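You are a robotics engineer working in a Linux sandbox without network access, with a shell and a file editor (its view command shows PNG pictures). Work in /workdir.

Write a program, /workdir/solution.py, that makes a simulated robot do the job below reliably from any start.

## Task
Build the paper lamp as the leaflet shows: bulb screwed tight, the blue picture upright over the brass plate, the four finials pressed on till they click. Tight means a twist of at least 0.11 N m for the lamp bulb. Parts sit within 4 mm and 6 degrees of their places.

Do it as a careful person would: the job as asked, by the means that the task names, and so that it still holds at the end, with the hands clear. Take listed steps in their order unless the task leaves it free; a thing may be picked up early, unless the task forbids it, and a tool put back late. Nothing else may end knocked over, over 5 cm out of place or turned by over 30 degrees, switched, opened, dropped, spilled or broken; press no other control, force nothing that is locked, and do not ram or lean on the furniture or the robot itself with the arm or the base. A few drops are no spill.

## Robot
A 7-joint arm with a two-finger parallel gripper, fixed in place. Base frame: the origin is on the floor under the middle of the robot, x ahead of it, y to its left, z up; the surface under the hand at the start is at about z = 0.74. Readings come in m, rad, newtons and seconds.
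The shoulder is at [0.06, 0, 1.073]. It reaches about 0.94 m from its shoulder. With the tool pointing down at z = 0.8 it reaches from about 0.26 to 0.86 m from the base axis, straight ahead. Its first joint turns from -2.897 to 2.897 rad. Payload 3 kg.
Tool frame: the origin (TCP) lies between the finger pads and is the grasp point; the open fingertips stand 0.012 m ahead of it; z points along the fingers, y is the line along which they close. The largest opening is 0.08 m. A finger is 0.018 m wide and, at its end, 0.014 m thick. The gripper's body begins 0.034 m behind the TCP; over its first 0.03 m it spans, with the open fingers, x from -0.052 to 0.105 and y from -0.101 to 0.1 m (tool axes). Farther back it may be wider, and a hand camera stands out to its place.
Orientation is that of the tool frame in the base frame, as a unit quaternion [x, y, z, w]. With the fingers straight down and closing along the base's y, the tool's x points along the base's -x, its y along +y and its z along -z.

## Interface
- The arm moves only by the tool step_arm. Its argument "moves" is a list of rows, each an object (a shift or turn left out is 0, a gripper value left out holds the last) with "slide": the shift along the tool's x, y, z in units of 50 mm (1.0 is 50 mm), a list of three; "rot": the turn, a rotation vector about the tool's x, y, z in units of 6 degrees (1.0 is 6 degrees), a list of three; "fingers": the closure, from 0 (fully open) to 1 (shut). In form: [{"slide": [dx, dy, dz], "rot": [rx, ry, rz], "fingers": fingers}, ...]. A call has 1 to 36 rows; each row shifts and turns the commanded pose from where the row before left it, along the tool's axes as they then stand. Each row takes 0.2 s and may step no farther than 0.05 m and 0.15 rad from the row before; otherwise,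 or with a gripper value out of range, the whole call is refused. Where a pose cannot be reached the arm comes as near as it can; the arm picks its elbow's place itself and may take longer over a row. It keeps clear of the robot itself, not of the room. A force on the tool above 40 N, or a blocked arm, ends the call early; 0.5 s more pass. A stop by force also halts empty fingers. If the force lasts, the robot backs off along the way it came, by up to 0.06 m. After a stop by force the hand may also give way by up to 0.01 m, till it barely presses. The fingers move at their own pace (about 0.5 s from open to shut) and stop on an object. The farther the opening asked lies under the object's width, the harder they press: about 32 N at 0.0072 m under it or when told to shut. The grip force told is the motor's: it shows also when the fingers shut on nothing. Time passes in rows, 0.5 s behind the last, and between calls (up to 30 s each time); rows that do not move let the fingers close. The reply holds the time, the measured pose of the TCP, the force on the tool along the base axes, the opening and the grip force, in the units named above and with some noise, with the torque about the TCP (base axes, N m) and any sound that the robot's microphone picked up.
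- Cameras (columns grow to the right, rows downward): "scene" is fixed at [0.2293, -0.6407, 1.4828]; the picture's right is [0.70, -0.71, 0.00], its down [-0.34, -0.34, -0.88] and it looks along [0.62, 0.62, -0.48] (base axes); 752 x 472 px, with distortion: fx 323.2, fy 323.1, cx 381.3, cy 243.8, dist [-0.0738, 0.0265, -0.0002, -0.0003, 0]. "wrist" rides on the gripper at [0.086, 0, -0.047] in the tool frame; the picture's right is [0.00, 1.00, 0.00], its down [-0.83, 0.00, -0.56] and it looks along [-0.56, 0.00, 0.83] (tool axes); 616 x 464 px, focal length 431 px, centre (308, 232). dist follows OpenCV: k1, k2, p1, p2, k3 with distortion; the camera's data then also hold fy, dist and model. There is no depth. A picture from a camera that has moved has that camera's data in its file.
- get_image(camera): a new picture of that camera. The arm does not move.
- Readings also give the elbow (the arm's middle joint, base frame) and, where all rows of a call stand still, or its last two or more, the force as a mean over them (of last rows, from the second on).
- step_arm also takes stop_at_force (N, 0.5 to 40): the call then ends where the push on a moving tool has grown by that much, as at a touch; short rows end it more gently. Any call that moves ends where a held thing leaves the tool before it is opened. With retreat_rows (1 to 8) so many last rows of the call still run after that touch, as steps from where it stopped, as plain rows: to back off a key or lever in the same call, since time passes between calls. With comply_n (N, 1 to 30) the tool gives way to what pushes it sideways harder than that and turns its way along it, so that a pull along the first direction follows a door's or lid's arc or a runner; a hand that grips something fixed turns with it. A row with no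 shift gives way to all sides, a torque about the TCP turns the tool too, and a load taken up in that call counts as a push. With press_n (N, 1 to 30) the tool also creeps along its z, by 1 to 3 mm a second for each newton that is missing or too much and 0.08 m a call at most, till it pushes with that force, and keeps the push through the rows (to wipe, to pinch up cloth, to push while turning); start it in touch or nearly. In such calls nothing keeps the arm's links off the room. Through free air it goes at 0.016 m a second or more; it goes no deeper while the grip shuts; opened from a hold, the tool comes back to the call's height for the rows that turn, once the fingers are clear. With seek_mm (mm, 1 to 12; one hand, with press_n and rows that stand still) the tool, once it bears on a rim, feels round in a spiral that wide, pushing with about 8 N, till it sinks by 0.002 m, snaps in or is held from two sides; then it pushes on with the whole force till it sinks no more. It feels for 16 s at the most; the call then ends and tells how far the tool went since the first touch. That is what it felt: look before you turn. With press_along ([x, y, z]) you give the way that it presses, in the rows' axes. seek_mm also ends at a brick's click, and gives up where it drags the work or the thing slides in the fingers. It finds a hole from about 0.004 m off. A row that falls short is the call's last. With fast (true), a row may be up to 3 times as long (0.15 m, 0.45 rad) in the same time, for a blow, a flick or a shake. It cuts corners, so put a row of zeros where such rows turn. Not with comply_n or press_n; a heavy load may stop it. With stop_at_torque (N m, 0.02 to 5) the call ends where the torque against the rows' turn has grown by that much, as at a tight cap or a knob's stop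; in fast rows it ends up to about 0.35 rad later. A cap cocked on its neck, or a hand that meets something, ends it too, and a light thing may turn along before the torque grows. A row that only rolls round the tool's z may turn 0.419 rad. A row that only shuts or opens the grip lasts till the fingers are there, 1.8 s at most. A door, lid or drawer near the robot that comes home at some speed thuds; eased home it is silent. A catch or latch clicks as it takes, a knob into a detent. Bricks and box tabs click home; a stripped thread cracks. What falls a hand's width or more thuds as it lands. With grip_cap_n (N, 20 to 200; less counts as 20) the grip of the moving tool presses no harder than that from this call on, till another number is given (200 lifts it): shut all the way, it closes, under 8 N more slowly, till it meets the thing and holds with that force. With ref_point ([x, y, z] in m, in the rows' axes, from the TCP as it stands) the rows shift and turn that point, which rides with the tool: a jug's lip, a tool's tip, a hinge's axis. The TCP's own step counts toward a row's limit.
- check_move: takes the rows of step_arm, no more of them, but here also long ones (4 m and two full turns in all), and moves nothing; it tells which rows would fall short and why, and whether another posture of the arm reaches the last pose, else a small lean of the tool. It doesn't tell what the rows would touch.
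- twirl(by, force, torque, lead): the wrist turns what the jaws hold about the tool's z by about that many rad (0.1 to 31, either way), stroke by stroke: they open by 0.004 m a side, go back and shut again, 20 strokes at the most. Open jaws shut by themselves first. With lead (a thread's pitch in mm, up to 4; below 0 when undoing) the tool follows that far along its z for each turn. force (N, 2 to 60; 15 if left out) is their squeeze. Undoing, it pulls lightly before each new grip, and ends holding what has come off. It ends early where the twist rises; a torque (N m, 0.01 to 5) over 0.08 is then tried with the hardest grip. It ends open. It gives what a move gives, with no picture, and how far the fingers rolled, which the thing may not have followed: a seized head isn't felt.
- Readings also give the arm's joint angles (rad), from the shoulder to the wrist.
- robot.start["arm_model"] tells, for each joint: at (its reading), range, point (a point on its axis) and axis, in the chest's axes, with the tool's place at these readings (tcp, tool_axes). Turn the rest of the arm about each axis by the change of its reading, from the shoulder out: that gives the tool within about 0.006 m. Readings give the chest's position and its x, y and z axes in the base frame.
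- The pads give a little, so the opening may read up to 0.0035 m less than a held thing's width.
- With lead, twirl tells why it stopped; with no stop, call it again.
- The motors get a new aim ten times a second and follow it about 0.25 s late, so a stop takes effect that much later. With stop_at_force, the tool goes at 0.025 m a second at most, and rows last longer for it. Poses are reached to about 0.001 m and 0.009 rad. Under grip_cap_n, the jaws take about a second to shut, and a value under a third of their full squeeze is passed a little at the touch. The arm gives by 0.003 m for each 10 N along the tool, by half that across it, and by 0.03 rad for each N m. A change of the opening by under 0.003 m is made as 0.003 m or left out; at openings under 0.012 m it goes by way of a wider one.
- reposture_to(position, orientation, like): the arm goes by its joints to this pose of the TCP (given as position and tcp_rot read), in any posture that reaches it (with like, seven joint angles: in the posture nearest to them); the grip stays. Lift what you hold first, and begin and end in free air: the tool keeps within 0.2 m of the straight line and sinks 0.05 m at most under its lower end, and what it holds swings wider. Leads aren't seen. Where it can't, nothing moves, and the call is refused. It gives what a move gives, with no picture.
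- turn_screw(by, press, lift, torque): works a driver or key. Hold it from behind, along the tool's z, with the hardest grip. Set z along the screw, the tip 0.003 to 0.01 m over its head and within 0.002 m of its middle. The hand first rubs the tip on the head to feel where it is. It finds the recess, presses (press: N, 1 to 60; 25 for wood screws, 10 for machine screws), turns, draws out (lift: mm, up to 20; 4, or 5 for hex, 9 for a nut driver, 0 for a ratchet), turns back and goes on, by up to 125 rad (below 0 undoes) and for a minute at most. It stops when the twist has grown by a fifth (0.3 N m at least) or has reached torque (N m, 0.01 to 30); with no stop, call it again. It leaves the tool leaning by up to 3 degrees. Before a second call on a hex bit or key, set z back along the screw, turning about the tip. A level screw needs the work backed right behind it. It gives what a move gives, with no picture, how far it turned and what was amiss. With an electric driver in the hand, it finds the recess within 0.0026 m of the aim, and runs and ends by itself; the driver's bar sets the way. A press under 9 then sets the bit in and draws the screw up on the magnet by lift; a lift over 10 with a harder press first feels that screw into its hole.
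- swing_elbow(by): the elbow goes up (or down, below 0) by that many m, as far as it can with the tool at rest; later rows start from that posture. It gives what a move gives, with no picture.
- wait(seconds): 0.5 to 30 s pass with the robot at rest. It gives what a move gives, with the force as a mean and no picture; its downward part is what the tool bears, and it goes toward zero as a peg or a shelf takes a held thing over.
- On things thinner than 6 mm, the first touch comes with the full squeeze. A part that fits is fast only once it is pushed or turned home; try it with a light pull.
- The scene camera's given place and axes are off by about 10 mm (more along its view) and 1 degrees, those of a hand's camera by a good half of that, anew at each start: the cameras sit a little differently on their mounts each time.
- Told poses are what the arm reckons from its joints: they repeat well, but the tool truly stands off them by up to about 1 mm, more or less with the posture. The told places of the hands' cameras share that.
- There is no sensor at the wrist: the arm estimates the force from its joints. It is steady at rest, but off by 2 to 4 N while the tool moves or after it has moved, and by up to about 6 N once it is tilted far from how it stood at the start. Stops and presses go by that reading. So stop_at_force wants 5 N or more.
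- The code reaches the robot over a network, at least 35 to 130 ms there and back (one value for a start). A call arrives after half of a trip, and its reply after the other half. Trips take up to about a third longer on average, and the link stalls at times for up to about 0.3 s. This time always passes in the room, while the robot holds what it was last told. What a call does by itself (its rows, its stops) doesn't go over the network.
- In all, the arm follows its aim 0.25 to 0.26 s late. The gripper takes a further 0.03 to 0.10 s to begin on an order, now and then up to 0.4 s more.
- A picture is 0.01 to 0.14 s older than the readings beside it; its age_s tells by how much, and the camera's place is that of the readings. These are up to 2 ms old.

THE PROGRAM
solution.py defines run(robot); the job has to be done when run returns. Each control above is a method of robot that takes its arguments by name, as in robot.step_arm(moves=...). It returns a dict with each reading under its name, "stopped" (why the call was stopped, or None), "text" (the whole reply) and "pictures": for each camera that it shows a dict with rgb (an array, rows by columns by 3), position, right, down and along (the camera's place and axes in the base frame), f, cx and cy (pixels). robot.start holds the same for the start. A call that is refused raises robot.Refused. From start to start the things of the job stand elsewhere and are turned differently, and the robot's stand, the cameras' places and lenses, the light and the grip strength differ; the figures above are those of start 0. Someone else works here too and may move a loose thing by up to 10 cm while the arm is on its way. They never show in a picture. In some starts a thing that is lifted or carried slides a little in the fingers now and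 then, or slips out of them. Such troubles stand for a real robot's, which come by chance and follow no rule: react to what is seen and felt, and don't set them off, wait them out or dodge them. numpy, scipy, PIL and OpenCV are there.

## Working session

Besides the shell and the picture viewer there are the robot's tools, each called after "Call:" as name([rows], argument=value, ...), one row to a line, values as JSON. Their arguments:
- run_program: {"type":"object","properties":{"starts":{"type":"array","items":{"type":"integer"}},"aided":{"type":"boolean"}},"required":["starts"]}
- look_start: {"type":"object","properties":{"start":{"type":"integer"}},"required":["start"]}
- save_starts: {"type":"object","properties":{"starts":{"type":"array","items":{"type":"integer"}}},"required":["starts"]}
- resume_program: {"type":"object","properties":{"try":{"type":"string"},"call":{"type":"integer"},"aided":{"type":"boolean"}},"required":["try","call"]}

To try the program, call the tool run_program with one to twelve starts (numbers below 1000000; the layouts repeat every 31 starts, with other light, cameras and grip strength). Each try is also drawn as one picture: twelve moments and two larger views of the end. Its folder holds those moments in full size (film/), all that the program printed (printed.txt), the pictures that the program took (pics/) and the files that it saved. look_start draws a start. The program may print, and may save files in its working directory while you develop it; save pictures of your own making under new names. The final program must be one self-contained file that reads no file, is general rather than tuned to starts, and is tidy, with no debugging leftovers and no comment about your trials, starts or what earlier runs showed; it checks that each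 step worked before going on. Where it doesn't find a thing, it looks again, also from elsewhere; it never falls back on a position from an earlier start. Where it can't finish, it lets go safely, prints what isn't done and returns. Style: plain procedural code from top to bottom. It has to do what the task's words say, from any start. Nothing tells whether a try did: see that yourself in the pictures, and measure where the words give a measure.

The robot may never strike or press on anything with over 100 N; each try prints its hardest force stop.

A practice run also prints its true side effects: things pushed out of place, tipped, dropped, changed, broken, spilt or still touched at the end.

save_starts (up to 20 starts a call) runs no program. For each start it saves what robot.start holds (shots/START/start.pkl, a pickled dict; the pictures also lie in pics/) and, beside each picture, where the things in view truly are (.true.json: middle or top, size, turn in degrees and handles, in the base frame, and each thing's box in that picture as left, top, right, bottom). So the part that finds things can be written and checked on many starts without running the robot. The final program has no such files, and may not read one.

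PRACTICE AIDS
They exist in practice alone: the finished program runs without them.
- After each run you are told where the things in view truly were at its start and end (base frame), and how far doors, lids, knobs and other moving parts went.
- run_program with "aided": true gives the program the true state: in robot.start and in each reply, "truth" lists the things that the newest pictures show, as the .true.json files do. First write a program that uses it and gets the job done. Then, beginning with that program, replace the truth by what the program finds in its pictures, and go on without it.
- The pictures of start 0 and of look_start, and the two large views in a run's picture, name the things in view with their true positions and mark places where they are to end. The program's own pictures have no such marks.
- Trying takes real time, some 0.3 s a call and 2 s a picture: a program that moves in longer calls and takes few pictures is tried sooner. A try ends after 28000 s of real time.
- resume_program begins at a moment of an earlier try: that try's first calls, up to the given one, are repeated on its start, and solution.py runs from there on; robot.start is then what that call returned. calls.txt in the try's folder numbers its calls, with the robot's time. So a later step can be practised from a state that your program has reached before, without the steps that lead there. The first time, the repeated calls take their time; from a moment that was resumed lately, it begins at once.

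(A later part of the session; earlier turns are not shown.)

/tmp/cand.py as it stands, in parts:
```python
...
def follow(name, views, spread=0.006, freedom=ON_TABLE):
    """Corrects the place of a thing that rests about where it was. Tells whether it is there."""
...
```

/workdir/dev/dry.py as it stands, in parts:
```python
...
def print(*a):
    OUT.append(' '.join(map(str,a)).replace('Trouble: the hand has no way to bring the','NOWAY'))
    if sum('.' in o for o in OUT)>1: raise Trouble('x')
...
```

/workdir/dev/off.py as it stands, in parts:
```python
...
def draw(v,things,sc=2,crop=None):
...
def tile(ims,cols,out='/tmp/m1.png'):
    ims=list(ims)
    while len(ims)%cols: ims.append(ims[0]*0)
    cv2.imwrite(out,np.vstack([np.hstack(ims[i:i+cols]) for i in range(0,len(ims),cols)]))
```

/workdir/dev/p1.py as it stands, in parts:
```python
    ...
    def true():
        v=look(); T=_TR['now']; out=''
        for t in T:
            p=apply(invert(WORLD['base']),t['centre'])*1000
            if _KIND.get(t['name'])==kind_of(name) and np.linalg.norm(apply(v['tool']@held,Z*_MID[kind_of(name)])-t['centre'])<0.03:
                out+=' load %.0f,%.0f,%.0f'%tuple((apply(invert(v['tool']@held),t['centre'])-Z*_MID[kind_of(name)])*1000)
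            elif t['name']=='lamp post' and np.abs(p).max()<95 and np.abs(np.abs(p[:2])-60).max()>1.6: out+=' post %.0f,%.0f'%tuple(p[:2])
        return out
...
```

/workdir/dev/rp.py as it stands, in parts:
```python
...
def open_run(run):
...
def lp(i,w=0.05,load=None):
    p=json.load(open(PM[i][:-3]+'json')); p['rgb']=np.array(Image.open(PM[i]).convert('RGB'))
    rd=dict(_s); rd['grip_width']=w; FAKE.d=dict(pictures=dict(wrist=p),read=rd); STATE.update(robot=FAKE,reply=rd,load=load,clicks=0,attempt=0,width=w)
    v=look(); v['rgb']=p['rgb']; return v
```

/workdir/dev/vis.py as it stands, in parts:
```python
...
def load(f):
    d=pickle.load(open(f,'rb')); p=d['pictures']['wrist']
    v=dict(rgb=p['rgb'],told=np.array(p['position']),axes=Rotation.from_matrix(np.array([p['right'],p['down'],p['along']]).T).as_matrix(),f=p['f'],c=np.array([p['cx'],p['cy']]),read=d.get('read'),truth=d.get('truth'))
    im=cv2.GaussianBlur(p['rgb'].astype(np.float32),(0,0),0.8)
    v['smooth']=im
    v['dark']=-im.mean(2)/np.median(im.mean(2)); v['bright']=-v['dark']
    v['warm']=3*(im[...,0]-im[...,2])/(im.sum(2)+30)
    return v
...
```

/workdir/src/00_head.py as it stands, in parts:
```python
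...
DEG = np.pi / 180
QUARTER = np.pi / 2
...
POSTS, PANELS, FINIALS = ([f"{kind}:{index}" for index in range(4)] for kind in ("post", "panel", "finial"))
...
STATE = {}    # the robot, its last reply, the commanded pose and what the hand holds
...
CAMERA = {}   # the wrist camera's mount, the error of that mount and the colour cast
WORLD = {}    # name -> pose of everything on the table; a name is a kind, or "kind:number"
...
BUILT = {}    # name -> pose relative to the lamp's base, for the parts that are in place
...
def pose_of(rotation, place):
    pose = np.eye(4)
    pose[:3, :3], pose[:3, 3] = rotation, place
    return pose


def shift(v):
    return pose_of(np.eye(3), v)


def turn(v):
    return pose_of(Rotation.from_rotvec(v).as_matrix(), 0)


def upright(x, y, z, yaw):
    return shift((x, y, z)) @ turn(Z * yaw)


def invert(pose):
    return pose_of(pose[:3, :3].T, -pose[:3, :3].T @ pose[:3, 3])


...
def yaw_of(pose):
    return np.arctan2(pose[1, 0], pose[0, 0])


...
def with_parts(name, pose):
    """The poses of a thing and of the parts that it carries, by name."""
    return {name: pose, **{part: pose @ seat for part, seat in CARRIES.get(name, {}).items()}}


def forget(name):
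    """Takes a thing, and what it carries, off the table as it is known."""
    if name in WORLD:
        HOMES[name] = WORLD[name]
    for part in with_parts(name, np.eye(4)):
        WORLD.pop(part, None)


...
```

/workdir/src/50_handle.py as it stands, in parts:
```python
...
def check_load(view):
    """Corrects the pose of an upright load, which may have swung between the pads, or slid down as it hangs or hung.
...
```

```bash
cd /workdir; cat src/60_job.py
```

```text
# ---------------------------------------------------------------- making room

def spread_out(places, costs, spacing, count):
    """The cheapest of some places, no two of them closer than spacing."""
    chosen = []
    while len(chosen) < count and np.isfinite(costs).any():
        chosen.append(places[costs.argmin()])
        costs = np.where(np.linalg.norm(places - chosen[-1], axis=1) < spacing, np.inf, costs)
    return chosen


def loose_small():
    return [name for name in ("bulb", *FINIALS) if name in WORLD and name not in BUILT]


def foresee(site):
    """Puts a stand-in for the finished lamp at a site, or (None) takes it away. Returns the things that it replaces."""
    WORLD.pop("lamp", None)
    if site is None:
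        return ()
    WORLD["lamp"] = site @ shift(-Z * 0.033)
    return "base", "frame", "bulb", *POSTS, *PANELS


def awkwardness(name, site=None):
    """The cost of the best grip on a lying thing: as things stand, or beside the finished lamp at a site."""
    skip = (name, *foresee(site))
    costs = [rate_takes(WORLD[name] @ grips, width, skip)[1].min() for grips, width in shifting_grips(name)]
    foresee(None)
    return min(cost + 0.4 * rank for rank, cost in enumerate(costs))


def lamp_site():
    """The pose nearest to the base's at which the arm reaches all round the lamp, and past it to the finials."""
    base = WORLD["base"]
    centres = np.vstack([base[:3, 3], STATE["ground"] + Z * base[2, 3]])
    slab = centres[:, None] + np.mgrid[-0.08:0.081:0.02, -0.08:0.081:0.02, -0.025:0].reshape(3, -1).T @ base[:3, :3].T
    radius, moved = np.linalg.norm(centres[:, :2], axis=1), np.linalg.norm(centres - centres[0], axis=1)
    lacks = [radius - 0.73, 0.5 - radius, 0.225 - np.linalg.norm(centres - WORLD["frame"][:3, 3], axis=1),
             0.135 - distances(centres + Z * 0.1, POSTS + PANELS), 0.21 - distances(centres + Z * 0.18, ["leaflet"]),
             centres[:, 0].min() + 0.04 * (moved > 0) - centres[:, 0]]
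    blocked = (moved > 0) & (distances(slab, ["post rack", "panel rack", "block", "frame"]).min(1) < 0.012)
    crowded = sum(distances(slab, [name]).min(1) < 0.012 for name in loose_small())
    costs = 10 * np.maximum(lacks, 0).sum(0) + moved + (moved > 0) * (0.02 + 0.05 * crowded) + blocked
    costs[costs >= costs.min() + 0.35] = np.inf
    sites = [pose_of(base[:3, :3], centre) for centre in spread_out(centres, costs, 0.035, 20)]
    hemmed_in = [name for name in at_hand(FINIALS) if np.isinf(awkwardness(name))]
    return next((site for site in sites if all(np.isfinite(awkwardness(name, site)) for name in hemmed_in)), sites[0])


def open_places(name):
    """Level poses, turned every way, at the places on the table that leave most room for a small thing and the hand."""
    width, others = GRIPS[kind_of(name)][1], [other for other in WORLD if other not in (name, "table")]
    places = STATE["ground"] + Z * (TABLE + width / 2)
    free, radius = distances(places, others), np.linalg.norm(places[:, :2], axis=1)
    hand, forearm = places + Z * 0.08, places * (0.8, 0.8, 1) + Z * 0.25
    lacks = [2 * (0.06 - free), 0.12 - distances(hand, others), 0.1 - distances(forearm, others),
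             0.4 - radius, radius - 0.68]
    places = spread_out(places, np.where(free > 0.02 + width, np.maximum(lacks, 0).sum(0), np.inf), 0.08, 5)
    return np.array([pose for place in places for pose in spun(upright(*place[:2], TABLE, 0), 12)])


def better_places(name, wanted, site):
    """Poses for a lying thing in the most open places, and the cost of taking it there by one of the wanted grips."""
    kind, skip = kind_of(name), (name, *foresee(site))
    goals = open_places(name) @ RESTS[kind][3]
    costs = np.min([rate_takes(goals @ grip, open_width(name), skip)[1] for grip in wanted], 0)
    foresee(None)
    room = gaps(*boxes_of(SHAPES[kind], goals), (name, "table")).min(1)
    return goals, np.where(room > 0.005, np.minimum(costs, 5), np.inf)


def drag_bulb(width=0.048):
    """Draws the bulb over the table by the fingertips, turning about its globe, to where a sure grip has room."""
    def dragged(x, y, yaw, pitch):
        return middle @ upright(x, y, 0, yaw) @ turn(tool[:3, 1] * pitch) @ invert(middle)

    pose, middle, grips = WORLD["bulb"], shift(middle_of("bulb")[:3, 3]), tip_grips(width)
    joints, costs = rate_takes(pose @ grips, width, ["bulb"])
    if np.isinf(costs.min()):
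        raise Trouble("the hand cannot get at the bulb")
    grip, before, tool = grips[costs.argmin()], joints[costs.argmin(), 0], pose @ grips[costs.argmin()]
    drags = DICE.uniform(-1, 1, (4000, 4)) * (0.08, 0.08, 0.7, 0.6)
    ends = np.array([dragged(*drag[:3], 0) @ pose for drag in drags])
    paths = [[dragged(*drag * part) @ tool for part in (0.15, 0.4, 0.7, 1)] for drag in drags]
    costs = rate_paths([[*path, path[-1] @ shift(-Z * 0.06)] for path in paths], width, ["bulb"])[1]
    costs[gaps(*boxes_of(SHAPES["bulb"], ends), ["bulb", "table"]).min(1) < 0.005] = np.inf
    costs += 20 * np.linalg.norm(ends[:, :2, 3], axis=1)
    nearest = costs.argsort()[:12]
    for index in nearest:
        WORLD["bulb"] = ends[index]
        costs[index] += min(awkwardness("bulb"), 4)
    WORLD["bulb"], best = pose, nearest[costs[nearest].argmin()]
    if np.isinf(costs[best]):
        raise Trouble("the hand has no room to drag the bulb")
    take("bulb", grip, width, before, anyhow=True, lift=0)
    slide(STATE["aim"] @ invert(tool) @ paths[best][-1], 0.006, stop_at_force=12)
    let_go(ends[best])
    expect("bulb", [look()], 0.012)


def shift_aside(name, wanted, site=None):
    """Lays a thing where a wanted grip can take it, now or beside the lamp at a site. Tells whether it could."""
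    if name == "bulb" and np.isinf(awkwardness(name)):
        drag_bulb()
    goals, costs = better_places(name, wanted, site)
    for grips, width in shifting_grips(name):
        grips = np.array(grips)[np.argsort(rate_takes(WORLD[name] @ grips, width, [name])[1])[:8]]
        cost, grip, joints, index = best_transfer(name, grips, width, goals, 0, costs)
        if np.isfinite(cost):
            take(name, grip, width, joints, anyhow=True)
            put_down(goals[index])
            return True
    return False


def clear_site(site):
    """Moves the small things that are where the base is to go, or that the hand could not get at beside the lamp."""
    for name in loose_small():
        offset = apply(invert(site), middle_of(name)[:3, 3])[:2]
        covered = apart(site, WORLD["base"]) > 0.004 and np.abs(offset).max() < 0.115
        if covered or name != "bulb" and awkwardness(name, site) > 1.8:
            shift_aside(name, sorted(grips_for(name), key=lambda grip: (WORLD[name] @ grip)[2, 2])[:6], site)


def make_room():
    site = lamp_site()
    clear_site(site)
    if apart(site, WORLD["base"]) > 0.004:
        cost, grip, joints, _ = best_transfer("base", grips_for("base"), open_width("base"), [site], 0)
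        if np.isinf(cost):
            raise Trouble("the hand cannot get at the base")
        take("base", grip, open_width("base"), joints)
        put_down(site)
        clear_site(WORLD["base"])


# ---------------------------------------------------------------- building

def at_hand(names):
    names = [name for name in names if name in WORLD and name not in BUILT]
    if not names:
        raise Trouble("the next part is not to be seen, or not to be got at")
    return names


def fetch(names, seats):
    """Takes the handiest of some parts for the handiest of some seats. Returns the seat; None if there is no way."""
    goals = [WORLD["base"] @ seat for seat in seats]
    plans = [(*best_transfer(name, grips_for(name), open_width(name), goals, DEPTHS[kind_of(name)]), name)
             for name in at_hand(names)]
    cost, grip, joints, index, name = min(plans, key=lambda plan: plan[0])
    if np.isfinite(cost):
        take(name, grip, open_width(name), joints)
        if name in PANELS and STATE["attempt"] < 2:
            check_hold()
        return seats[index]


def seat_cost(name, grip, seats):
    tools = [WORLD["base"] @ seat @ grip for seat in seats]
    return rate_puts(tools, open_width(name), DEPTHS[kind_of(name)], [name])[1].min()


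def lay_ready(names, seats):
    """Lays one of some lying things so that it can be taken by a grip that serves a seat. Tells whether it could."""
    for name in lying(names):
        rest = RESTS[kind_of(name)][3]
        wanted = [grip for grip in grips_for(name)
                  if (rest @ grip)[2, 2] < -0.6 and np.isfinite(seat_cost(name, grip, seats))]
        if wanted and shift_aside(name, wanted):
            return True
    return False


def fetch_anyhow(names, seats):
    """Like fetch; but where no grip serves as things lie, one of them is first laid ready."""
    seat = fetch(names, seats)
    return fetch(names, seats) if seat is None and lay_ready(names, seats) else seat


def mount(names, seats):
    seat = fetch_anyhow(names, seats)
    if seat is None:
        raise Trouble(f"the hand has no way to bring the {kind_of(names[0])} to its seat")
    put_in(seat)


def mount_bulb():
    """The empty base is first set where the whole lamp can be built."""
    make_room()
    mount(["bulb"], spun(shift(Z * 0.01), 18))


def stand_up(name):
    """Stands a fallen post in its rack again, if the hand can get at it."""
    slot = invert(WORLD["base"]) @ WORLD["post rack"] @ shift(Y * SLOTS[POSTS.index(name)])
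    seat = fetch_anyhow([name], spun(slot, 4))
    if seat is not None:
        HOMES[name] = WORLD["base"] @ seat
        put_back()


def mount_post(seat):
    """Only a post that stands in the rack, with its grooves known, goes into the base."""
    fallen = lying(POSTS)
    for name in fallen:
        stand_up(name)
    standing = at_hand([name for name in POSTS if name not in lying(POSTS)])
    if fallen or STATE["attempt"]:
        find_grooves(standing)
    mount(standing, [seat])


def mount_finial(seats, other_seats):
    """A finial lies, so the hand comes to its peg from the side; where it cannot, it regrips on another peg."""
    for count in range(3):
        parked = [name for name in at_hand(FINIALS) if not on_table(name, WORLD[name])]
        if count == 0 and STATE["attempt"] in (2, 4) and not parked:      # lasting trouble may pass with a new lie
            lay_ready(FINIALS, seats + other_seats)
        seat = fetch(parked or FINIALS, seats)
        if seat is not None:
            return put_in(seat)
        seat = fetch(FINIALS, other_seats) if other_seats and not parked else None
        if seat is not None:
            park(seat)
        elif not lay_ready(FINIALS, seats + other_seats):
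            break
    raise Trouble("the hand has no way to bring the finial to its peg")


def tighten_bulb():
    def above(yaw):
        return from_above(apply(WORLD["bulb"], Z * 0.047), yaw)

    yaws = np.arange(12) * 30 * DEG
    index, joints = best_path([take_path(above(yaw)) for yaw in yaws], 0, open_width("bulb"), ["bulb"])
    fingers(open_width("bulb"))
    travel(take_path(above(yaws[index]))[0], joints[0])
    expect("base", [look()])
    start = above(yaws[index])
    slide(start, 0.005, stop_at_force=10)
    for _ in range(4):
        tight = STATE["tight"] = "rose to the torque" in call("twirl", by=25, force=15, torque=0.2, lead=3)["text"]
        if tight:
            break
    STATE["aim"] = measured()
    sunk = start[2, 3] - measured()[2, 3]
    BUILT["bulb"] = shift(Z * 0.001) if tight else shift(-Z * sunk) @ BUILT["bulb"]
    WORLD.update(with_parts("base", WORLD["base"]))
    fingers(0.06)
    nudge(Z * 0.07)
    if not tight:
        raise Trouble("the bulb does not get tight")


def far_first(seats):
    return sorted(seats, key=lambda seat: -np.linalg.norm((WORLD["base"] @ seat)[:2, 3]))


def spun(seat, count):
    return [seat @ turn(Z * 2 * np.pi * index / count) for index in range(count)]


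def recover():
    """Puts back what the hand holds, and looks for the loose things again."""
    if STATE["load"]:
        put_back()
    if "picture" in STATE:
        look_again()


def persist(step, *arguments):
    """Does a step; after trouble it recovers and tries again."""
    for attempt in range(6):
        STATE["attempt"] = attempt
        try:
            if attempt:
                recover()
            return step(*arguments)
        except Trouble as trouble:
            print(f"Trouble: {trouble}.")
    raise Trouble("the trouble does not pass")


def stand_clear():
    """Puts back what the hand holds, or else sets it on whatever is below, and raises the hand."""
    with suppress(Trouble):
        if STATE["load"]:
            put_back()
    with suppress(Trouble):
        if STATE["load"]:
            nudge(-Z * 0.5, 0.005, stop_at_force=6)
            let_go(measured() @ STATE["load"][1])
    with suppress(Trouble):
        nudge(Z * 0.05, stop_at_force=10)


def build():
    persist(take_stock)
    persist(mount_bulb)
    persist(tighten_bulb)
    corners = [turn(Z * side * QUARTER) @ shift((-0.06, -0.06, 0)) for side in range(4)]
    sides = [turn(Z * side * QUARTER) @ shift((0, -0.06, 0)) for side in range(4)]
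    for seat in far_first(corners):
        persist(mount_post, seat)
    lattices = [name for name in PANELS if name != STATE["picture"]]
    for seat in far_first(sides[1:]):
        persist(mount, lattices, [seat])
    persist(mount, [STATE["picture"]], sides[:1])
    persist(mount, ["frame"], spun(shift(Z * 0.16), 2))
    sideways = [from_above(Z * 0.013, 0, pitch) for pitch in (QUARTER, -QUARTER)]
    pegs = sorted((spun(shift(Z * 0.172) @ corner, 16) for corner in far_first(corners)),
                  key=lambda seats: -min(seat_cost("finial", grip, seats) for grip in sideways))
    for index, seats in enumerate(pegs):
        persist(mount_finial, seats, sum(pegs[index + 1:], []))


def run(robot):
    STATE.update(robot=robot, reply=robot.start, load=None, clicks=0, tight=False, attempt=0)
    STATE["aim"] = measured()
    load_arm(robot.start)
    CAMERA.update(mount=invert(measured()) @ camera_pose(robot.start["pictures"]["wrist"]), error=np.eye(4))
    WORLD["table"] = shift(Z * TABLE)
    try:
        build()
        missing = inspect(["frame", *FINIALS])
    except Trouble:
        stand_clear()
        missing = [name for name in PARTS if name not in BUILT]
    undone = [f"the {name.replace(':', ' ')} is not in place" for name in missing]
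    if not STATE["tight"]:
        undone.append("the bulb is not tight")
    print(f"Not done: {'; '.join(undone)}." if undone else "The lamp is built.")
```

```bash
cd /workdir; cat dev/log.py dev/t579.py dev/t565.py dev/rp.py dev/ed.py; ls runs | tail -20; sed -n 385,410p runs/065_start579/calls.txt | cut -c1-200
```

```text
# ---- dev logging (appended after src)
import pickle, time, builtins, json
np.set_printoptions(precision=2, suppress=True, linewidth=220)
_LOG=open('log.txt','w')
def L(*a):
    builtins.print('%6.1f'%STATE['reply']['clock'],*a,file=_LOG); _LOG.flush()
def print(*a):
    L('PRINT',*a); builtins.print('%.0f'%STATE['reply']['clock'],*a)
_STD=('clock','position','tcp_rot','contact_force','ft_torque','grip_width','grasp_force','joint angles','elbow','chest position','chest axes','mean force',"joints allow a turn about the tool's z of")
_N=[0]; _TR={}
_KIND={'paper lamp base':'base','lamp post':'post','white lattice panel':'panel','blue picture panel':'panel','lamp top frame':'frame','lamp bulb':'bulb','brass finial':'finial'}
_MID={'base':-0.006,'post':0.0835,'panel':0.079,'frame':0.029,'bulb':0.033,'finial':0.016}
def _truth(r):
    T=r.get('truth') or []
    return T['things'] if isinstance(T,dict) else T
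class _Robot:
    def __init__(s,r): s.r=r; s.start=r.start; s.Refused=r.Refused
    def __getattr__(s,k):
        def f(**a):
            _N[0]+=1; r=getattr(s.r,k)(**a)
            if k=='get_image':
                r['read']={k:v for k,v in STATE['reply'].items() if k not in('pictures',)}; r['state']=dict(WORLD=dict(WORLD),BUILT=dict(BUILT),CAMERA=dict(CAMERA),load=STATE['load'],HOMES=dict(HOMES),STATE={k:v for k,v in STATE.items() if k not in('robot','reply')})
                pickle.dump(r,open('v%03d.pkl'%_N[0],'wb')); _TR['now']=_truth(r); L('  #%d picture'%_N[0])
            elif k!='wait':
                x=[l[:75] for l in r['text'].split('\n') if l.split(':')[0] not in _STD and l.strip() and not l.startswith('truth')]
                o={q:v for q,v in a.items() if q not in('moves','position','orientation','like','press_along')}
                L('  #%d'%_N[0],k[:4],o or '',np.array(r['position'])*1000,'F',np.array(r['contact_force']).round(0),'g %.1f'%(r['grip_width']*1000),x or '')
            return r
        return f
def _vs(name,pose):
    k=kind_of(name); T=[t for t in _TR.get('now',[]) if _KIND.get(t['name'])==k]
    if not T: return ''
    m=apply(pose,Z*_MID[k]); t=min(T,key=lambda t:np.linalg.norm(m-t['centre']))
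    return 'est-true %s dyaw %.1f tilt est %.1f true %s'%((m-t['centre'])*1000,wrap(yaw_of(pose)-t['yaw']*DEG)/DEG,np.arccos(min(pose[2,2],1))/DEG,t['tilt'])
def _wrap(fn,before=None,after=None):
    f=globals()[fn]
    def g(*a,**k):
        if before: before(*a,**k)
        r=f(*a,**k)
        if after: after(r,*a,**k)
        return r
    globals()[fn]=g
_F=[]
_wrap('fit',after=lambda r,*a,**k:_F.append((round(float(r[1]),2),int(r[2]))))
_wrap('follow',after=lambda r,n,v,*a:L('follow',n,r,_F[-1:],_vs(n,WORLD[n]) if len(v)==1 else ''))
_wrap('search',before=lambda *a:_F.clear(),after=lambda r,n,v:L('search',n,r,sorted(_F)[::-1][:3],WORLD[n][:3,3]*1000 if r else ''))
def _cl0(v): _TR['held']=STATE['load'][1]; _F.clear()
def _cl1(r,v):
    d=STATE['load'][1]@invert(_TR['held']); L('load',STATE['load'][0],_F,'change',d[:3,3]*1000,Rotation.from_matrix(d[:3,:3]).as_rotvec()/DEG,_vs(STATE['load'][0],v['tool']@STATE['load'][1]))
_wrap('check_load',_cl0,_cl1)
_wrap('take',before=lambda n,g,w,j,**k:L('TAKE',n,'at',WORLD[n][:3,3]*1000,'lean %.0f'%(np.arccos(min(1,-(WORLD[n]@g)[2,2]))/DEG),'skew %.0f'%(np.arcsin(min(1,abs(g[2,1])))/DEG),'w %.0f'%(w*1000)))
_wrap('lower',after=lambda r,*a:L('lower rest %.1f'%(r*1000)))
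_wrap('enter',after=lambda r,g,*a:L('enter',r,'%.1f'%(height_over(g)*1000)))
_wrap('sits_right',after=lambda r,n,v,*a:L('sits',n,r,_F[-1]))
_wrap('put_down',before=lambda g:L('PUT DOWN',g[:3,3]*1000))
_wrap('turn_to_match',after=lambda r,n,s,p:L('match',n,np.array(s),r))
_wrap('lamp_site',after=lambda r:L('SITE',r[:3,3]*1000,'from',WORLD['base'][:3,3]*1000))
_wrap('take_stock',after=lambda r,*a:pickle.dump(dict(WORLD=dict(WORLD),ground=STATE['ground'],picture=STATE['picture'],start={k:v for k,v in STATE['robot'].start.items() if k!='pictures'},reply={k:v for k,v in STATE['reply'].items() if k!='pictures'},CAMERA=dict(CAMERA)),open('stock.pk','wb')))
_run=run
def run(robot):
    t=time.time(); _run(_Robot(robot)); L('real',time.time()-t)

def show(tag):
    r=STATE['robot'].get_image(camera='wrist'); r2=STATE['robot'].get_image(camera='scene'); T={json.dumps(t['centre']):t for t in _truth(r)+_truth(r2)}.values()
    B=invert(upright(0.721,-0.029,0.773,-95*DEG)); out=[]
    for t in T:
        c=apply(B,t['centre'])*1000
        if t['name']=='paper lamp base' or (c[0]>40 and abs(c[:2]).max()<90 and t['name'][:5] in('white','lamp ')): out.append('%s %s y%.0f t%.0f'%(t['name'][-4:],c.round(1),t['yaw']+95,t['tilt']))
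    m=B@measured(); builtins.print(tag,(m[:3,3]*1000).round(1),'F',np.round(STATE['reply']['contact_force'],1),'|',' | '.join(out))
def run(robot):
    s=pickle.load(open('/workdir/shots/565/start.pkl','rb')); R=_Robot(robot)
    STATE.update(robot=R,reply=s,load=None,clicks=0,tight=True,attempt=0); load_arm(s)
    call('wait',seconds=0.5); STATE['aim']=measured(); m=invert(upright(0.721,-0.029,0.773,-95*DEG))@measured(); builtins.print(m[:3,:3].round(4))
    show('start')
    for k,(d,st) in enumerate([(0.008,0.001),(0.006,0.001),(0.006,0.001),(0.006,0.001),(0.04,0.004),(0.04,0.004),(0.03,0.004),(0.02,0.004),(0.01,0.001),(0.01,0.001)]):
        ok=nudge(-Z*d,st,stop_at_force=6); show('down %s'%ok)
        if not ok: break

def build():
    fingers(0.05); nudge(Z*0.1)
    WORLD['unseen']=shift((0.83,0,TABLE)); views=survey(); views+=calibrate(views); del WORLD['unseen']
    CARRIES['post rack']={'post:2':shift(Y*0.025)}; WORLD.update(with_parts('post rack',upright(0.7,0.44,0.764,0))); follow('post rack',views)
    for n in ("leaflet","frame","panel rack","block",*FINIALS): search(n,views)
    WORLD['post:3']=WORLD['post rack']@shift(Y*0.075)
    b=WORLD['base']; WORLD['base']=b@turn(Z*QUARTER*round((-81*DEG-yaw_of(b))/QUARTER))
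    corners=far_first([turn(Z*side*QUARTER)@shift((-0.06,-0.06,0)) for side in range(4)])
    order=POSTS
    BUILT.update({'bulb':shift(Z*0.001),order[0]:corners[0],order[1]:corners[1]}); WORLD.update(with_parts('base',WORLD['base']))
    STATE.update(ground=ground_covered(),picture=PANELS[0]); CARRIES['post rack']={order[2]:invert(WORLD['post rack'])@WORLD[order[2]]}
    forget(order[3]); look_again()
    for seat in corners[2:]: persist(mount_post,seat)
    print('end',list(BUILT)); raise Trouble('x')

def run(robot):
    s=pickle.load(open('/workdir/shots/565/start.pkl','rb')); R=_Robot(robot)
    STATE.update(robot=R,reply=s,load=None,clicks=0,tight=True,attempt=0); load_arm(s)
    CAMERA.update(mount=invert(measured())@camera_pose(s['pictures']['wrist']),error=np.eye(4)); WORLD['table']=shift(Z*TABLE)
    call('wait',seconds=1); STATE['aim']=measured()
    with suppress(Trouble): build()
# offline replay of the pictures of a final-build run
exec(open('/workdir/dev/off.py').read())
import json,os
from PIL import Image
def open_run(run):
    global PM
    d='/workdir/runs/'+run
    calls=[int(l.split()[0]) for l in open(d+'/calls.txt') if 'get_image' in l]
    pics=sorted((f for f in glob.glob(d+'/pics/*_wrist.png') if not f.endswith('/000_wrist.png')),key=lambda f:int(os.path.basename(f).split('_')[0]))
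    PM=dict(zip(calls,pics)); CAMERA.clear(); WORLD.clear(); BUILT.clear()
    CAMERA.update(mount=MOUNT,error=np.eye(4)); WORLD['table']=shift(Z*TABLE)
    views=[lp(i) for i in calls[:7]]; Q=[lp(i) for i in calls[7:12]]
    globals()['look_at']=lambda *a:[Q.pop(0)] if Q else []
    views+=calibrate(views)
    for n in ("leaflet","frame","panel rack","post rack","block"): search(n,views)
    return views
def lp(i,w=0.05,load=None):
    p=json.load(open(PM[i][:-3]+'json')); p['rgb']=np.array(Image.open(PM[i]).convert('RGB'))
    rd=dict(_s); rd['grip_width']=w; FAKE.d=dict(pictures=dict(wrist=p),read=rd); STATE.update(robot=FAKE,reply=rd,load=load,clicks=0,attempt=0,width=w)
    v=look(); v['rgb']=p['rgb']; return v
def sub(f,a,b):
    f='/workdir/'+f; s=open(f).read(); assert s.count(a)==1,(f,s.count(a),a); open(f,'w').write(s.replace(a,b))
def redef(f,name,new):
    import re
    f='/workdir/'+f; s=open(f).read(); m=re.search(r'^def %s\(.*?(?=\n\n\n|\Z)'%name,s,re.S|re.M); assert m,name
    open(f,'w').write(s[:m.start()]+new.strip('\n')+('\n' if m.end()==len(s) else '')+s[m.end():] if new else s[:m.start()]+s[m.end()+3:])
064_start15
064_start17
064_start3
064_start4
064_start6
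064_start7
064_start9
065_start570
065_start571
065_start572
065_start573
065_start574
065_start575
065_start576
065_start577
065_start578
065_start579
065_start580
065_start581
066_start579
385 764.5 s reposture_to
386 765.5 s step_arm
387 766.8 s wait
388 766.9 s get_image
389 768.6 s step_arm
390 769.4 s step_arm
391 770.2 s step_arm
392 771.0 s step_arm
393 776.2 s step_arm
394 783.6 s step_arm
395 786.4 s step_arm
396 788.7 s step_arm
397 791.4 s step_arm
398 792.4 s step_arm
399 793.8 s step_arm
400 798.9 s reposture_to
401 800.2 s wait
402 800.3 s get_image
403 801.4 s step_arm
404 804.8 s reposture_to
405 805.8 s step_arm
406 808.0 s step_arm
407 809.1 s step_arm
408 810.7 s step_arm
409 812.0 s wait
410 812.1 s get_image
```

```bash
cd /workdir; cat runs/066_start579/printed.txt; cat dev/off.py | head -40; cat dev/opost.py | head -40; cat dev/opanel.py | head -40
```

```text
[[ 0.  1.  0.]
 [ 1. -0.  0.]
 [ 0.  0. -1.]]
start [ 60.8   2.9 305.5] F [-1.   1.4 -2.6] | base [-0.  0. -6.] y0 t0 | post [ 60.5 -61.   85. ] y90 t0 | post [60.  59.5 84. ] y180 t0 | anel [ 60.6  -3.7 249. ] y90 t0
down True [ 60.8   2.8 297.5] F [-1.4  1.4  0.1] | base [-0.  0. -6.] y0 t0 | post [ 60.5 -61.   85. ] y90 t0 | post [60.  59.5 84. ] y180 t0 | anel [ 61.6  -3.6 241. ] y90 t0
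down True [ 60.9   3.  291.4] F [-0.1  0.8  0.1] | base [-0.  0. -6.] y0 t0 | post [ 59.6 -62.   85. ] y90 t1 | post [60.  59.5 85. ] y180 t0 | anel [ 60.6  -3.7 235. ] y90 t0 | post [ 60.6 -62.   85. ] y90 t1 | anel [ 61.6  -3.6 235. ] y90 t0
down True [ 60.8   3.2 285.3] F [-1.3  1.5  0.9] | base [-0.  0. -6.] y0 t0 | post [ 59.6 -62.   85. ] y90 t1 | post [60.  59.5 85. ] y180 t0 | anel [ 60.6  -3.7 229. ] y90 t0
down True [ 60.6   3.  279. ] F [-1.4  2.   0.8] | base [-0.  0. -6.] y0 t0 | post [ 59.6 -62.   85. ] y90 t1 | post [60.  59.5 85. ] y180 t0 | anel [ 60.6  -3.7 222. ] y90 t0
down True [ 60.8   3.1 238.7] F [-0.9  0.7  2. ] | base [-0.  0. -6.] y0 t0 | post [ 59.6 -62.   85. ] y90 t1 | post [61.  59.5 85. ] y180 t0 | anel [ 60.6  -3.7 182. ] y90 t0
down True [ 60.9   3.5 199.2] F [-1.   0.7  1.1] | base [-0.  0. -6.] y0 t0 | post [ 59.7 -63.   85. ] y90 t2 | post [61.  59.5 85. ] y180 t0 | anel [ 60.6  -3.7 142. ] y90 t0
down True [ 61.2   2.8 169.9] F [-0.7  1.8  0.3] | base [-0.  0. -6.] y0 t0 | post [ 60. -66.  85.] y90 t3 | post [61.  59.5 85. ] y180 t1 | anel [ 61.6  -3.6 113. ] y90 t0
down True [ 60.5   3.4 150.1] F [0.2 1.1 1.1] | base [-0.  0. -6.] y0 t0 | post [ 60. -66.  85.] y90 t4 | post [60.  59.5 84. ] y181 t0 | anel [60.6 -3.7 93. ] y90 t0 | post [ 60.1 -67.   85. ] y90 t4
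down True [ 60.3   3.6 139.7] F [0.5 1.3 3. ] | base [-0.  0. -6.] y0 t0 | post [ 60. -66.  85.] y90 t4 | post [60.  59.5 84. ] y181 t0 | anel [60.5 -2.7 83. ] y90 t1
down False [ 60.5   3.9 137.3] F [0.9 1.2 1.6] | base [-0.  0. -6.] y0 t0 | post [ 59.6 -62.   85. ] y90 t1 | post [60.  59.5 84. ] y181 t0 | anel [60.5 -2.7 80. ] y90 t0
# offline harness: exec the sources, replay pickled pictures
import glob,pickle,time,sys
for f in sorted(glob.glob('/workdir/src/*.py')): exec(compile(open(f).read(),f,'exec'))
np.set_printoptions(precision=4, suppress=True, linewidth=200)
class Fake:
    def get_image(s,camera): return s.d
    def wait(s,seconds): return s.d['read']
FAKE=Fake()
_s=pickle.load(open('/workdir/shots/0/start.pkl','rb')); STATE['reply']=_s; MOUNT=invert(measured())@camera_pose(_s['pictures']['wrist']); load_arm(_s)
def lv(f,load=None):
    FAKE.d=pickle.load(open(f,'rb')); CAMERA.setdefault('mount',MOUNT); STATE.update(robot=FAKE,reply=FAKE.d['read'],load=load,width=0,clicks=0,attempt=0); v=look(); v['rgb']=FAKE.d['pictures']['wrist']['rgb']; return v
def draw(v,things,sc=2,crop=None):
    im=cv2.resize(np.ascontiguousarray(v['rgb'][:,:,::-1]),None,fx=sc,fy=sc,interpolation=cv2.INTER_CUBIC)
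    for n,p in things:
        P,N,C,L=outline(v,with_parts(n,p))
        if not len(P): continue
        px=project(v,P); o,s=find_edges(v,px,N,C,2.5)
        for q,a,b in zip(px,o,s): cv2.circle(im,tuple(int(a) for a in np.round(((q+0.5)*sc-0.5)*4)),4,(0,255,0) if b*ramp(abs(a),2,1)>0.5 else (0,0,255),-1,cv2.LINE_AA,2)
    if crop is not None:
        c=(project(v,crop[0])*sc).astype(int); h=crop[1]; im=cv2.copyMakeBorder(im,h,h,h,h,0); c=np.clip(c,0,np.array(im.shape[1::-1])-2*h); im=im[c[1]:c[1]+2*h,c[0]:c[0]+2*h]
    return im
def tile(ims,cols,out='/tmp/m1.png'):
    ims=list(ims)
    while len(ims)%cols: ims.append(ims[0]*0)
    cv2.imwrite(out,np.vstack([np.hstack(ims[i:i+cols]) for i in range(0,len(ims),cols)]))
import sys,re
src=sys.argv[1]
exec(open('/workdir/dev/off.py').read().replace("/workdir/src/",src))
look_at=lambda *a:[]
for d in '037_start526 038_start526 043_start526 045_start0 045_start2 045_start20 045_start24 045_start27 045_start30'.split():
    lines=open(f'/workdir/runs/{d}/log.txt').read().split('\n'); pics=[]
    for l in lines:
        m=re.search(r'#(\d+) picture',l)
        if m: pics.append(int(m[1]))
        m=re.search(r'search (post:\d)',l)
        if m:
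            name=m[1]; P=[pickle.load(open(f'/workdir/runs/{d}/v%03d.pkl'%n,'rb')) for n in pics[-8:]]; st=P[-1]['state']
            WORLD.clear(); WORLD.update(st['WORLD']); BUILT.clear(); BUILT.update(st['BUILT']); CAMERA.update(st['CAMERA'])
            V=[lv(f'/workdir/runs/{d}/v%03d.pkl'%n) for n in pics[-8:]]
            t=time.time(); r=search(name,V); out=[d,r,'%.1fs'%(time.time()-t)]
            if r:
                p=WORLD[name]; mid=apply(p,Z*0.0835); out+=[(mid*1000).round(1),'slope %.1f'%(np.arcsin(p[2,2])/DEG),'%.2f %d'%fit(V,name,p,(0,)*6,0.002)[1:]]
                T=[t for q in P for t in ((q.get('truth') or {}).get('things',[]) if isinstance(q.get('truth'),dict) else (q.get('truth') or [])) if t['name']=='lamp post']
                if T: t=min(T,key=lambda t:np.linalg.norm(mid-t['centre'])); out+=['err',((mid-t['centre'])*1000).round(1),t['tilt']]
            print(*out)
# how do the two posts beside a new panel score in the inspection picture?
exec(open('/workdir/dev/rp.py').read())
import re
from multiprocessing import Pool
def score(v,name):
    out=[]
    for p in POSTS:
        if p in BUILT and apart(WORLD[p],WORLD[name])<0.07:
            a=fit([v],p,WORLD[p],(0.001,)*3+(0.005,)*3,0.003)
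            b=fit([v],p,WORLD[p],(0.0005,)*3+(0.04,0.04,0.005),0.012)
            way=unit((WORLD[p]-WORLD[name])[:3,3])
            out.append((round(float(a[1]),2),int(a[2]),round(float(b[1]),2),int(b[2]),round(float(b[0][:3,2]@way/DEG),1)))
    return out
def job(f):
    d=os.path.dirname(f); res=[]; n=None
    for l in open(f):
        m=re.search(r'#(\d+) picture',l)
        if m: n=int(m[1])
        m=re.search(r'sits (panel:\d) True',l)
        if m and os.path.exists(d+'/v%03d.pkl'%n):
            st=pickle.load(open(d+'/v%03d.pkl'%n,'rb'))['state']
            if m[1] not in st['BUILT']: continue
            WORLD.clear(); WORLD.update(st['WORLD']); BUILT.clear(); BUILT.update(st['BUILT']); CAMERA.update(st['CAMERA']); v=lv(d+'/v%03d.pkl'%n)
            follow('base',[v]); res.append((d.split('/')[-1],n,score(v,m[1])))
    return res
if __name__=='__main__':
    open_run('065_start579'); T=upright(0.721,-0.029,0.773,-95*DEG); WORLD['base']=T
    corners=[turn(Z*s*QUARTER)@shift((-0.06,-0.06,0)) for s in range(4)]; sides=[turn(Z*s*QUARTER)@shift((0,-0.06,0)) for s in range(4)]
    P=sorted(PANELS,key=lambda n:WORLD[n][0,3]); BUILT.update({'bulb':shift(Z*0.001),**dict(zip(POSTS,corners))})
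    for n,k,i in((P[1],2,350),(P[2],3,375),(P[3],1,402),(P[0],0,428)):
        BUILT[n]=sides[k]; WORLD.update(with_parts('base',WORLD['base'])); v=lp(i,0.03); follow('base',[v]); print(i,score(v,n))
    cv2.setNumThreads(0)
    R=sum(Pool(6).map(job,sorted(glob.glob('/workdir/runs/0[23]*/log.txt'))),[])
    A=np.array([s for r in R for s in r[2]]); print(len(R),len(A)); print(np.percentile(A,[0,1,5,50,95,99,100],axis=0).round(2))
    print([(r[0],r[1],r[2]) for r in R if any(s[0]<0.5 or abs(s[4])>2.2 for s in r[2])][:12])
```

```bash
cd /workdir; sed -n 376,389p runs/065_start579/calls.txt | cut -c1-200; cat > /tmp/a.py <<'EOF'
exec(open('/workdir/dev/rp.py').read())
open_run('065_start579'); T=upright(0.721,-0.029,0.773,-95*DEG)
print(WORLD['base'][:3,3], yaw_of(WORLD['base'])/DEG)
print(sorted(PM))
WORLD['base']=T
corners=[turn(Z*s*QUARTER)@shift((-0.06,-0.06,0)) for s in range(4)]; sides=[turn(Z*s*QUARTER)@shift((0,-0.06,0)) for s in range(4)]
P=sorted(PANELS,key=lambda n:WORLD[n][0,3]); BUILT.update({'bulb':shift(Z*0.001),**dict(zip(POSTS,corners))})
BUILT[P[1]]=sides[2]; BUILT[P[2]]=sides[3]; WORLD.update(with_parts('base',T))
v=lp(375,0.03); follow('base',[v]); print('after 375',(invert(T)@WORLD['base'])[:3,3]*1000, yaw_of(invert(T)@WORLD['base'])/DEG)
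name=P[3]; forget(name)
v=lp(388,0.004); tool=v['tool']; print('tool',(invert(T)@tool)[:3,3]*1000); print((invert(T)@tool)[:3,:3])
seat=T@sides[1]
pose=pose_of(seat[:3,:3],tool[:3,3]-Z*0.136-T[:3,1]*0.007)
v['load']=STATE['load']=(name,invert(tool)@pose)
F=[]; _f=fit
def fit(*a,**k):
    r=_f(*a,**k); F.append((round(r[1],2),int(r[2]),((invert(T)@r[0])[:3,3]*1000).round(1))); return r
print(check_load(v)); print(*F,sep='\n'); print('load',(invert(T)@tool@STATE['load'][1])[:3,3]*1000, Rotation.from_matrix((invert(seat)@tool@STATE['load'][1])[:3,:3]).as_rotvec()/DEG)
F.clear(); b0=WORLD['base']; print(follow('base',[v]),F); print((invert(T)@WORLD['base'])[:3,3]*1000, yaw_of(invert(T)@WORLD['base'])/DEG)
tile([draw(v,[('base',WORLD['base']),(name,tool@STATE['load'][1])])],1)
EOF
python3 /tmp/a.py
```

```text
376 748.3 s step_arm
377 751.6 s reposture_to
378 752.6 s step_arm
379 754.8 s step_arm
380 755.9 s step_arm
381 757.5 s step_arm
382 758.8 s wait
383 758.9 s get_image
384 761.8 s step_arm
385 764.5 s reposture_to
386 765.5 s step_arm
387 766.8 s wait
388 766.9 s get_image
389 768.6 s step_arm
[ 0.8287 -0.0277  0.7731] 77.63579763273493
[4, 7, 10, 13, 16, 19, 22, 25, 28, 31, 34, 37, 40, 43, 46, 50, 63, 67, 82, 87, 96, 102, 107, 110, 113, 116, 119, 122, 125, 129, 134, 147, 153, 163, 174, 178, 187, 195, 206, 210, 219, 230, 234, 243, 254, 258, 266, 277, 280, 283, 286, 289, 292, 295, 298, 301, 305, 314, 325, 333, 338, 350, 358, 363, 375, 383, 388, 402, 410, 415, 428, 431, 434, 437, 440, 443, 446, 449, 452, 455, 458, 461, 464, 467, 470, 473, 476, 479, 482, 485, 488, 491, 494, 497, 500, 503, 506, 509, 512, 515, 518, 521, 524, 527, 530, 533, 536, 539, 542, 545, 548, 551, 554, 557]
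after 375 [ 0.6628 -1.84   -0.0075] -0.135783571404382
tool [ 61.6936   4.0354 327.1165]
[[ 0.0052  1.      0.0019]
 [ 1.     -0.0052  0.0033]
 [ 0.0033  0.0018 -1.    ]]
True
(np.float64(0.98), 312, array([ 62. ,  -2.9, 191.3]))
(np.float64(0.98), 315, array([ 62.1,  -3.1, 188.4]))
(np.float64(0.88), 292, array([ 62.1,  -2.9, 185.2]))
(np.float64(0.86), 288, array([ 62.1,  -2.9, 182.2]))
(np.float64(0.83), 289, array([ 62.1,  -2.9, 179.2]))
(np.float64(0.81), 285, array([ 62.1,  -2.9, 176.2]))
(np.float64(0.82), 278, array([ 62.1,  -2.9, 173.2]))
(np.float64(0.81), 269, array([ 62.1,  -2.9, 170.2]))
(np.float64(0.8), 262, array([ 62.1,  -2.9, 167.2]))
(np.float64(0.78), 253, array([ 62.1,  -2.9, 164.2]))
(np.float64(0.78), 246, array([ 62.1,  -2.9, 161.2]))
(np.float64(0.99), 315, array([ 62. ,  -2.7, 191.6]))
load [ 62.0463  -2.9216 191.2584] [-0.0519 -0.0003 -0.0018]
True [(np.float64(0.91), 1148, array([ 1.4, -2.3, -0. ]))]
[ 1.4055 -2.2636 -0.0142] -0.671065417386965
```

```bash
cd /workdir; ls runs/065_start579 runs/065_start579/film | head -40; cat runs/065_start579/printed.txt; ls shots | head -80 | tr '\n' ' '; cat dev/res.py | head -30
```

```text
runs/065_start579:
calls.txt
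film
film.png
pics
printed.txt
solution.py

runs/065_start579/film:
00_0s.png
01_24s.png
02_92s.png
03_117s.png
04_150s.png
05_209s.png
06_299s.png
07_432s.png
08_537s.png
09_666s.png
10_919s.png
11_1031s.png
Trouble: the bulb is not where it should be.
Trouble: the post has slid down to its peg.
Trouble: the panel is not fast in its seat.
Trouble: the next part is not to be seen, or not to be got at.
Trouble: the next part is not to be seen, or not to be got at.
Trouble: the next part is not to be seen, or not to be got at.
Trouble: the next part is not to be seen, or not to be got at.
Trouble: the next part is not to be seen, or not to be got at.
Not done: the panel 0 is not in place; the frame is not in place; the finial 0 is not in place; the finial 1 is not in place; the finial 2 is not in place; the finial 3 is not in place.
0 1 10 11 12 13 14 15 16 17 18 19 2 20 21 22 23 24 25 26 27 28 29 3 30 4 5 565 6 7 8 9 
def resume(robot,d,n):
    import glob
    d=sorted(glob.glob('/workdir/runs/0*_start%d'%d))[0] if isinstance(d,int) else '/workdir/runs/'+d
    s=pickle.load(open(d+'/stock.pk','rb')); v=pickle.load(open(d+'/v%03d.pkl'%n,'rb')); st=v['state']
    load_arm(s['start']); WORLD.update(st['WORLD']); BUILT.update(st['BUILT']); CAMERA.update(st['CAMERA']); HOMES.update(st.get('HOMES',{})); STATE['snapped']=False
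    STATE.update(robot=_Robot(robot),reply=v['read'],load=st['load'],ground=s['ground'],picture=s['picture'],width=v['read']['grip_width'])
    STATE.update(st.get('STATE',{})); STATE.setdefault('aim',measured()); _N[0]=n
```

Call:
save_starts(starts=[579])

```text
shots/579: start.pkl, pics/000_scene.true.json, pics/000_wrist.true.json
```

```bash
cd /workdir; python3 - <<'EOF'
import json
T=json.load(open('shots/579/pics/000_scene.true.json'))
T=T['things'] if isinstance(T,dict) else T
for t in T: print(t['name'],t['centre'],t['yaw'])
EOF
cat > /tmp/a.py <<'EOF'
exec(open('/workdir/dev/rp.py').read())
V=open_run('065_start579'); T=upright(0.721,-0.029,0.773,-95*DEG)
for n in ('base','post rack','panel rack','block','frame'): print(n,WORLD[n][:3,3]*1000,yaw_of(WORLD[n])/DEG)
e=CAMERA['error']; print(e[:3,3]*1000,Rotation.from_matrix(e[:3,:3]).as_rotvec()/DEG)
for v in V: print(v['told'][:3,3], v['told'][:3,2], [round(float(x),2) for x in fit([v],'base',WORLD['base'],(0.003,0.003,0,0,0,0.02),0.004)[1:]], ((fit([v],'base',WORLD['base'],(0.003,0.003,0,0,0,0.02),0.004)[0]-WORLD['base'])[:2,3]*1000).round(1))
corners=[turn(Z*s*QUARTER)@shift((-0.06,-0.06,0)) for s in range(4)]
for i in (107,110,113,116,119,122,125,129,134,147,153,163,174,178,187):
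    v=lp(i); r=fit([v],'base',T,(0.003,0.003,0,0,0,0.02),0.006); print(i,v['told'][:3,3],v['told'][:3,2],round(float(r[1]),2),int(r[2]),((invert(T)@r[0])[:2,3]*1000).round(1),round(yaw_of(invert(T)@r[0])/DEG,2))
EOF
python3 /tmp/a.py
```

```text
paper lamp base [0.83, -0.027, 0.767] -102.0
lamp post [0.8, 0.415, 0.847] 0.0
lamp post [0.8, 0.365, 0.847] -90.0
lamp post [0.8, 0.315, 0.847] 90.0
lamp post [0.8, 0.265, 0.847] 180.0
white lattice panel [0.813, -0.22, 0.825] -90.0
white lattice panel [0.763, -0.22, 0.825] -90.0
white lattice panel [0.717, -0.22, 0.825] -90.0
blue picture panel [0.663, -0.22, 0.825] -90.0
lamp top frame [0.629, 0.412, 0.769] 158.0
lamp bulb [0.926, -0.18, 0.755] -22.0
brass finial [0.851, 0.12, 0.749] 57.0
brass finial [0.761, 0.157, 0.749] -9.0
brass finial [0.567, 0.241, 0.749] -114.0
brass finial [0.598, -0.187, 0.749] -174.0
base [828.6758 -27.7159 773.0678] 77.63579763273493
post rack [798.7663 339.2261 763.9911] 0.14278236321249865
panel rack [ 734.8864 -220.1834  767.9965] 89.99047093032874
block [ 578.4807 -100.4654  764.0064] -0.06938971889296616
frame [627.6084 410.7293 739.9855] 157.97639814401018
[-1.4809  0.4669 -3.6912] [ 0.4847 -0.2053 -0.0834]
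[0.4983 0.1425 1.2996] [ 0.0544  0.0159 -0.9984] [1.0, 540.18] [-0.3  0.1]
[ 0.5059 -0.1848  1.2994] [ 0.0521 -0.0192 -0.9985] [0.98, 579.67] [ 0.2 -0. ]
[ 0.6994 -0.3422  1.2994] [ 0.0713 -0.0342 -0.9969] [0.91, 403.13] [0.5 0.6]
[ 0.7944 -0.0837  1.2992] [ 0.0806 -0.012  -0.9967] [0.87, 612.03] [0.3 0.1]
[0.7787 0.1794 1.2993] [ 0.078   0.0157 -0.9968] [0.95, 690.82] [0.3 0. ]
[0.671  0.4333 1.2981] [ 0.0654  0.0444 -0.9969] [1.0, 45.87] [ 0.2 -0. ]
[0.4227 0.452  1.2993] [ 0.0465  0.045  -0.9979] [0.0, 0.0] [ 0. -0.]
[0.7584 0.1697 1.0879] [ 0.1702 -0.5354 -0.8273] [0.84, 767.12] [-0.  -0.4]
[0.6152 0.0139 1.0879] [ 0.5472 -0.1248 -0.8276] [0.98, 871.07] [-0.1  0.3]
[ 0.7752 -0.2393  1.0877] [ 0.1179  0.5493 -0.8272] [0.91, 797.12] [-0.2  0.1]
[ 0.9255 -0.128   1.1255] [-0.2777  0.2537 -0.9266] [0.82, 753.24] [-0.2 -0.3]
[ 0.8343 -0.0331  1.1525] [-0.0385 -0.0042 -0.9992] [0.87, 852.09] [ 0.1 -0.1]
107 [0.4777 0.2022 1.2998] [ 0.0506  0.0189 -0.9985] 1.0 583 [ 0.3 -0.7] 0.01
110 [ 0.5244 -0.1218  1.2995] [ 0.0572 -0.0158 -0.9982] 0.94 656 [-0.1 -0.3] 0.03
113 [ 0.7355 -0.2538  1.2999] [ 0.0766 -0.0294 -0.9966] 0.85 520 [-0.2 -0.1] 0.02
116 [0.7982 0.0137 1.2991] [ 0.0828 -0.0001 -0.9966] 0.86 621 [-0.1 -0.4] -0.03
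119 [0.7503 0.2734 1.2996] [ 0.0774  0.0271 -0.9966] 0.79 386 [-0.4 -0.7] -0.19
122 [0.6131 0.512  1.2993] [ 0.0611  0.053  -0.9967] 0.0 0 [-0.  0.] 0.0
125 [0.3633 0.5008 1.2991] [ 0.0373  0.0457 -0.9983] 0.0 0 [-0.  0.] 0.0
129 [ 0.7525 -0.1352  1.0678] [ 0.342   0.0033 -0.9397] 0.62 449 [-0.4 -0.3] 0.03
134 [ 0.9422 -0.1057  0.8815] [-0.4922 -0.3913 -0.7776] 0.85 141 [1. 4.] 1.14
147 [0.7263 0.127  0.8676] [-0.6004  0.1965 -0.7752] 0.0 0 [-0.  0.] 0.0
153 [0.5542 0.1786 0.8762] [ 0.531  -0.1868 -0.8265] 0.89 187 [-0.1  1. ] 0.11
163 [ 0.714  -0.0074  0.968 ] [ 0.1667 -0.6306 -0.758 ] 1.0 425 [ 0.1 -0.6] 0.07
174 [ 0.5518 -0.029   1.0906] [ 0.4707  0.0005 -0.8823] 0.94 899 [-0.3 -0.8] 0.17
178 [0.6769 0.0444 0.9473] [ 0.2795 -0.4874 -0.8272] 0.93 1056 [-0.  -0.1] 0.23
187 [0.7976 0.1785 1.0331] [ 0.0027  0.5592 -0.829 ] 0.0 0 [-0.  0.] 0.0
```

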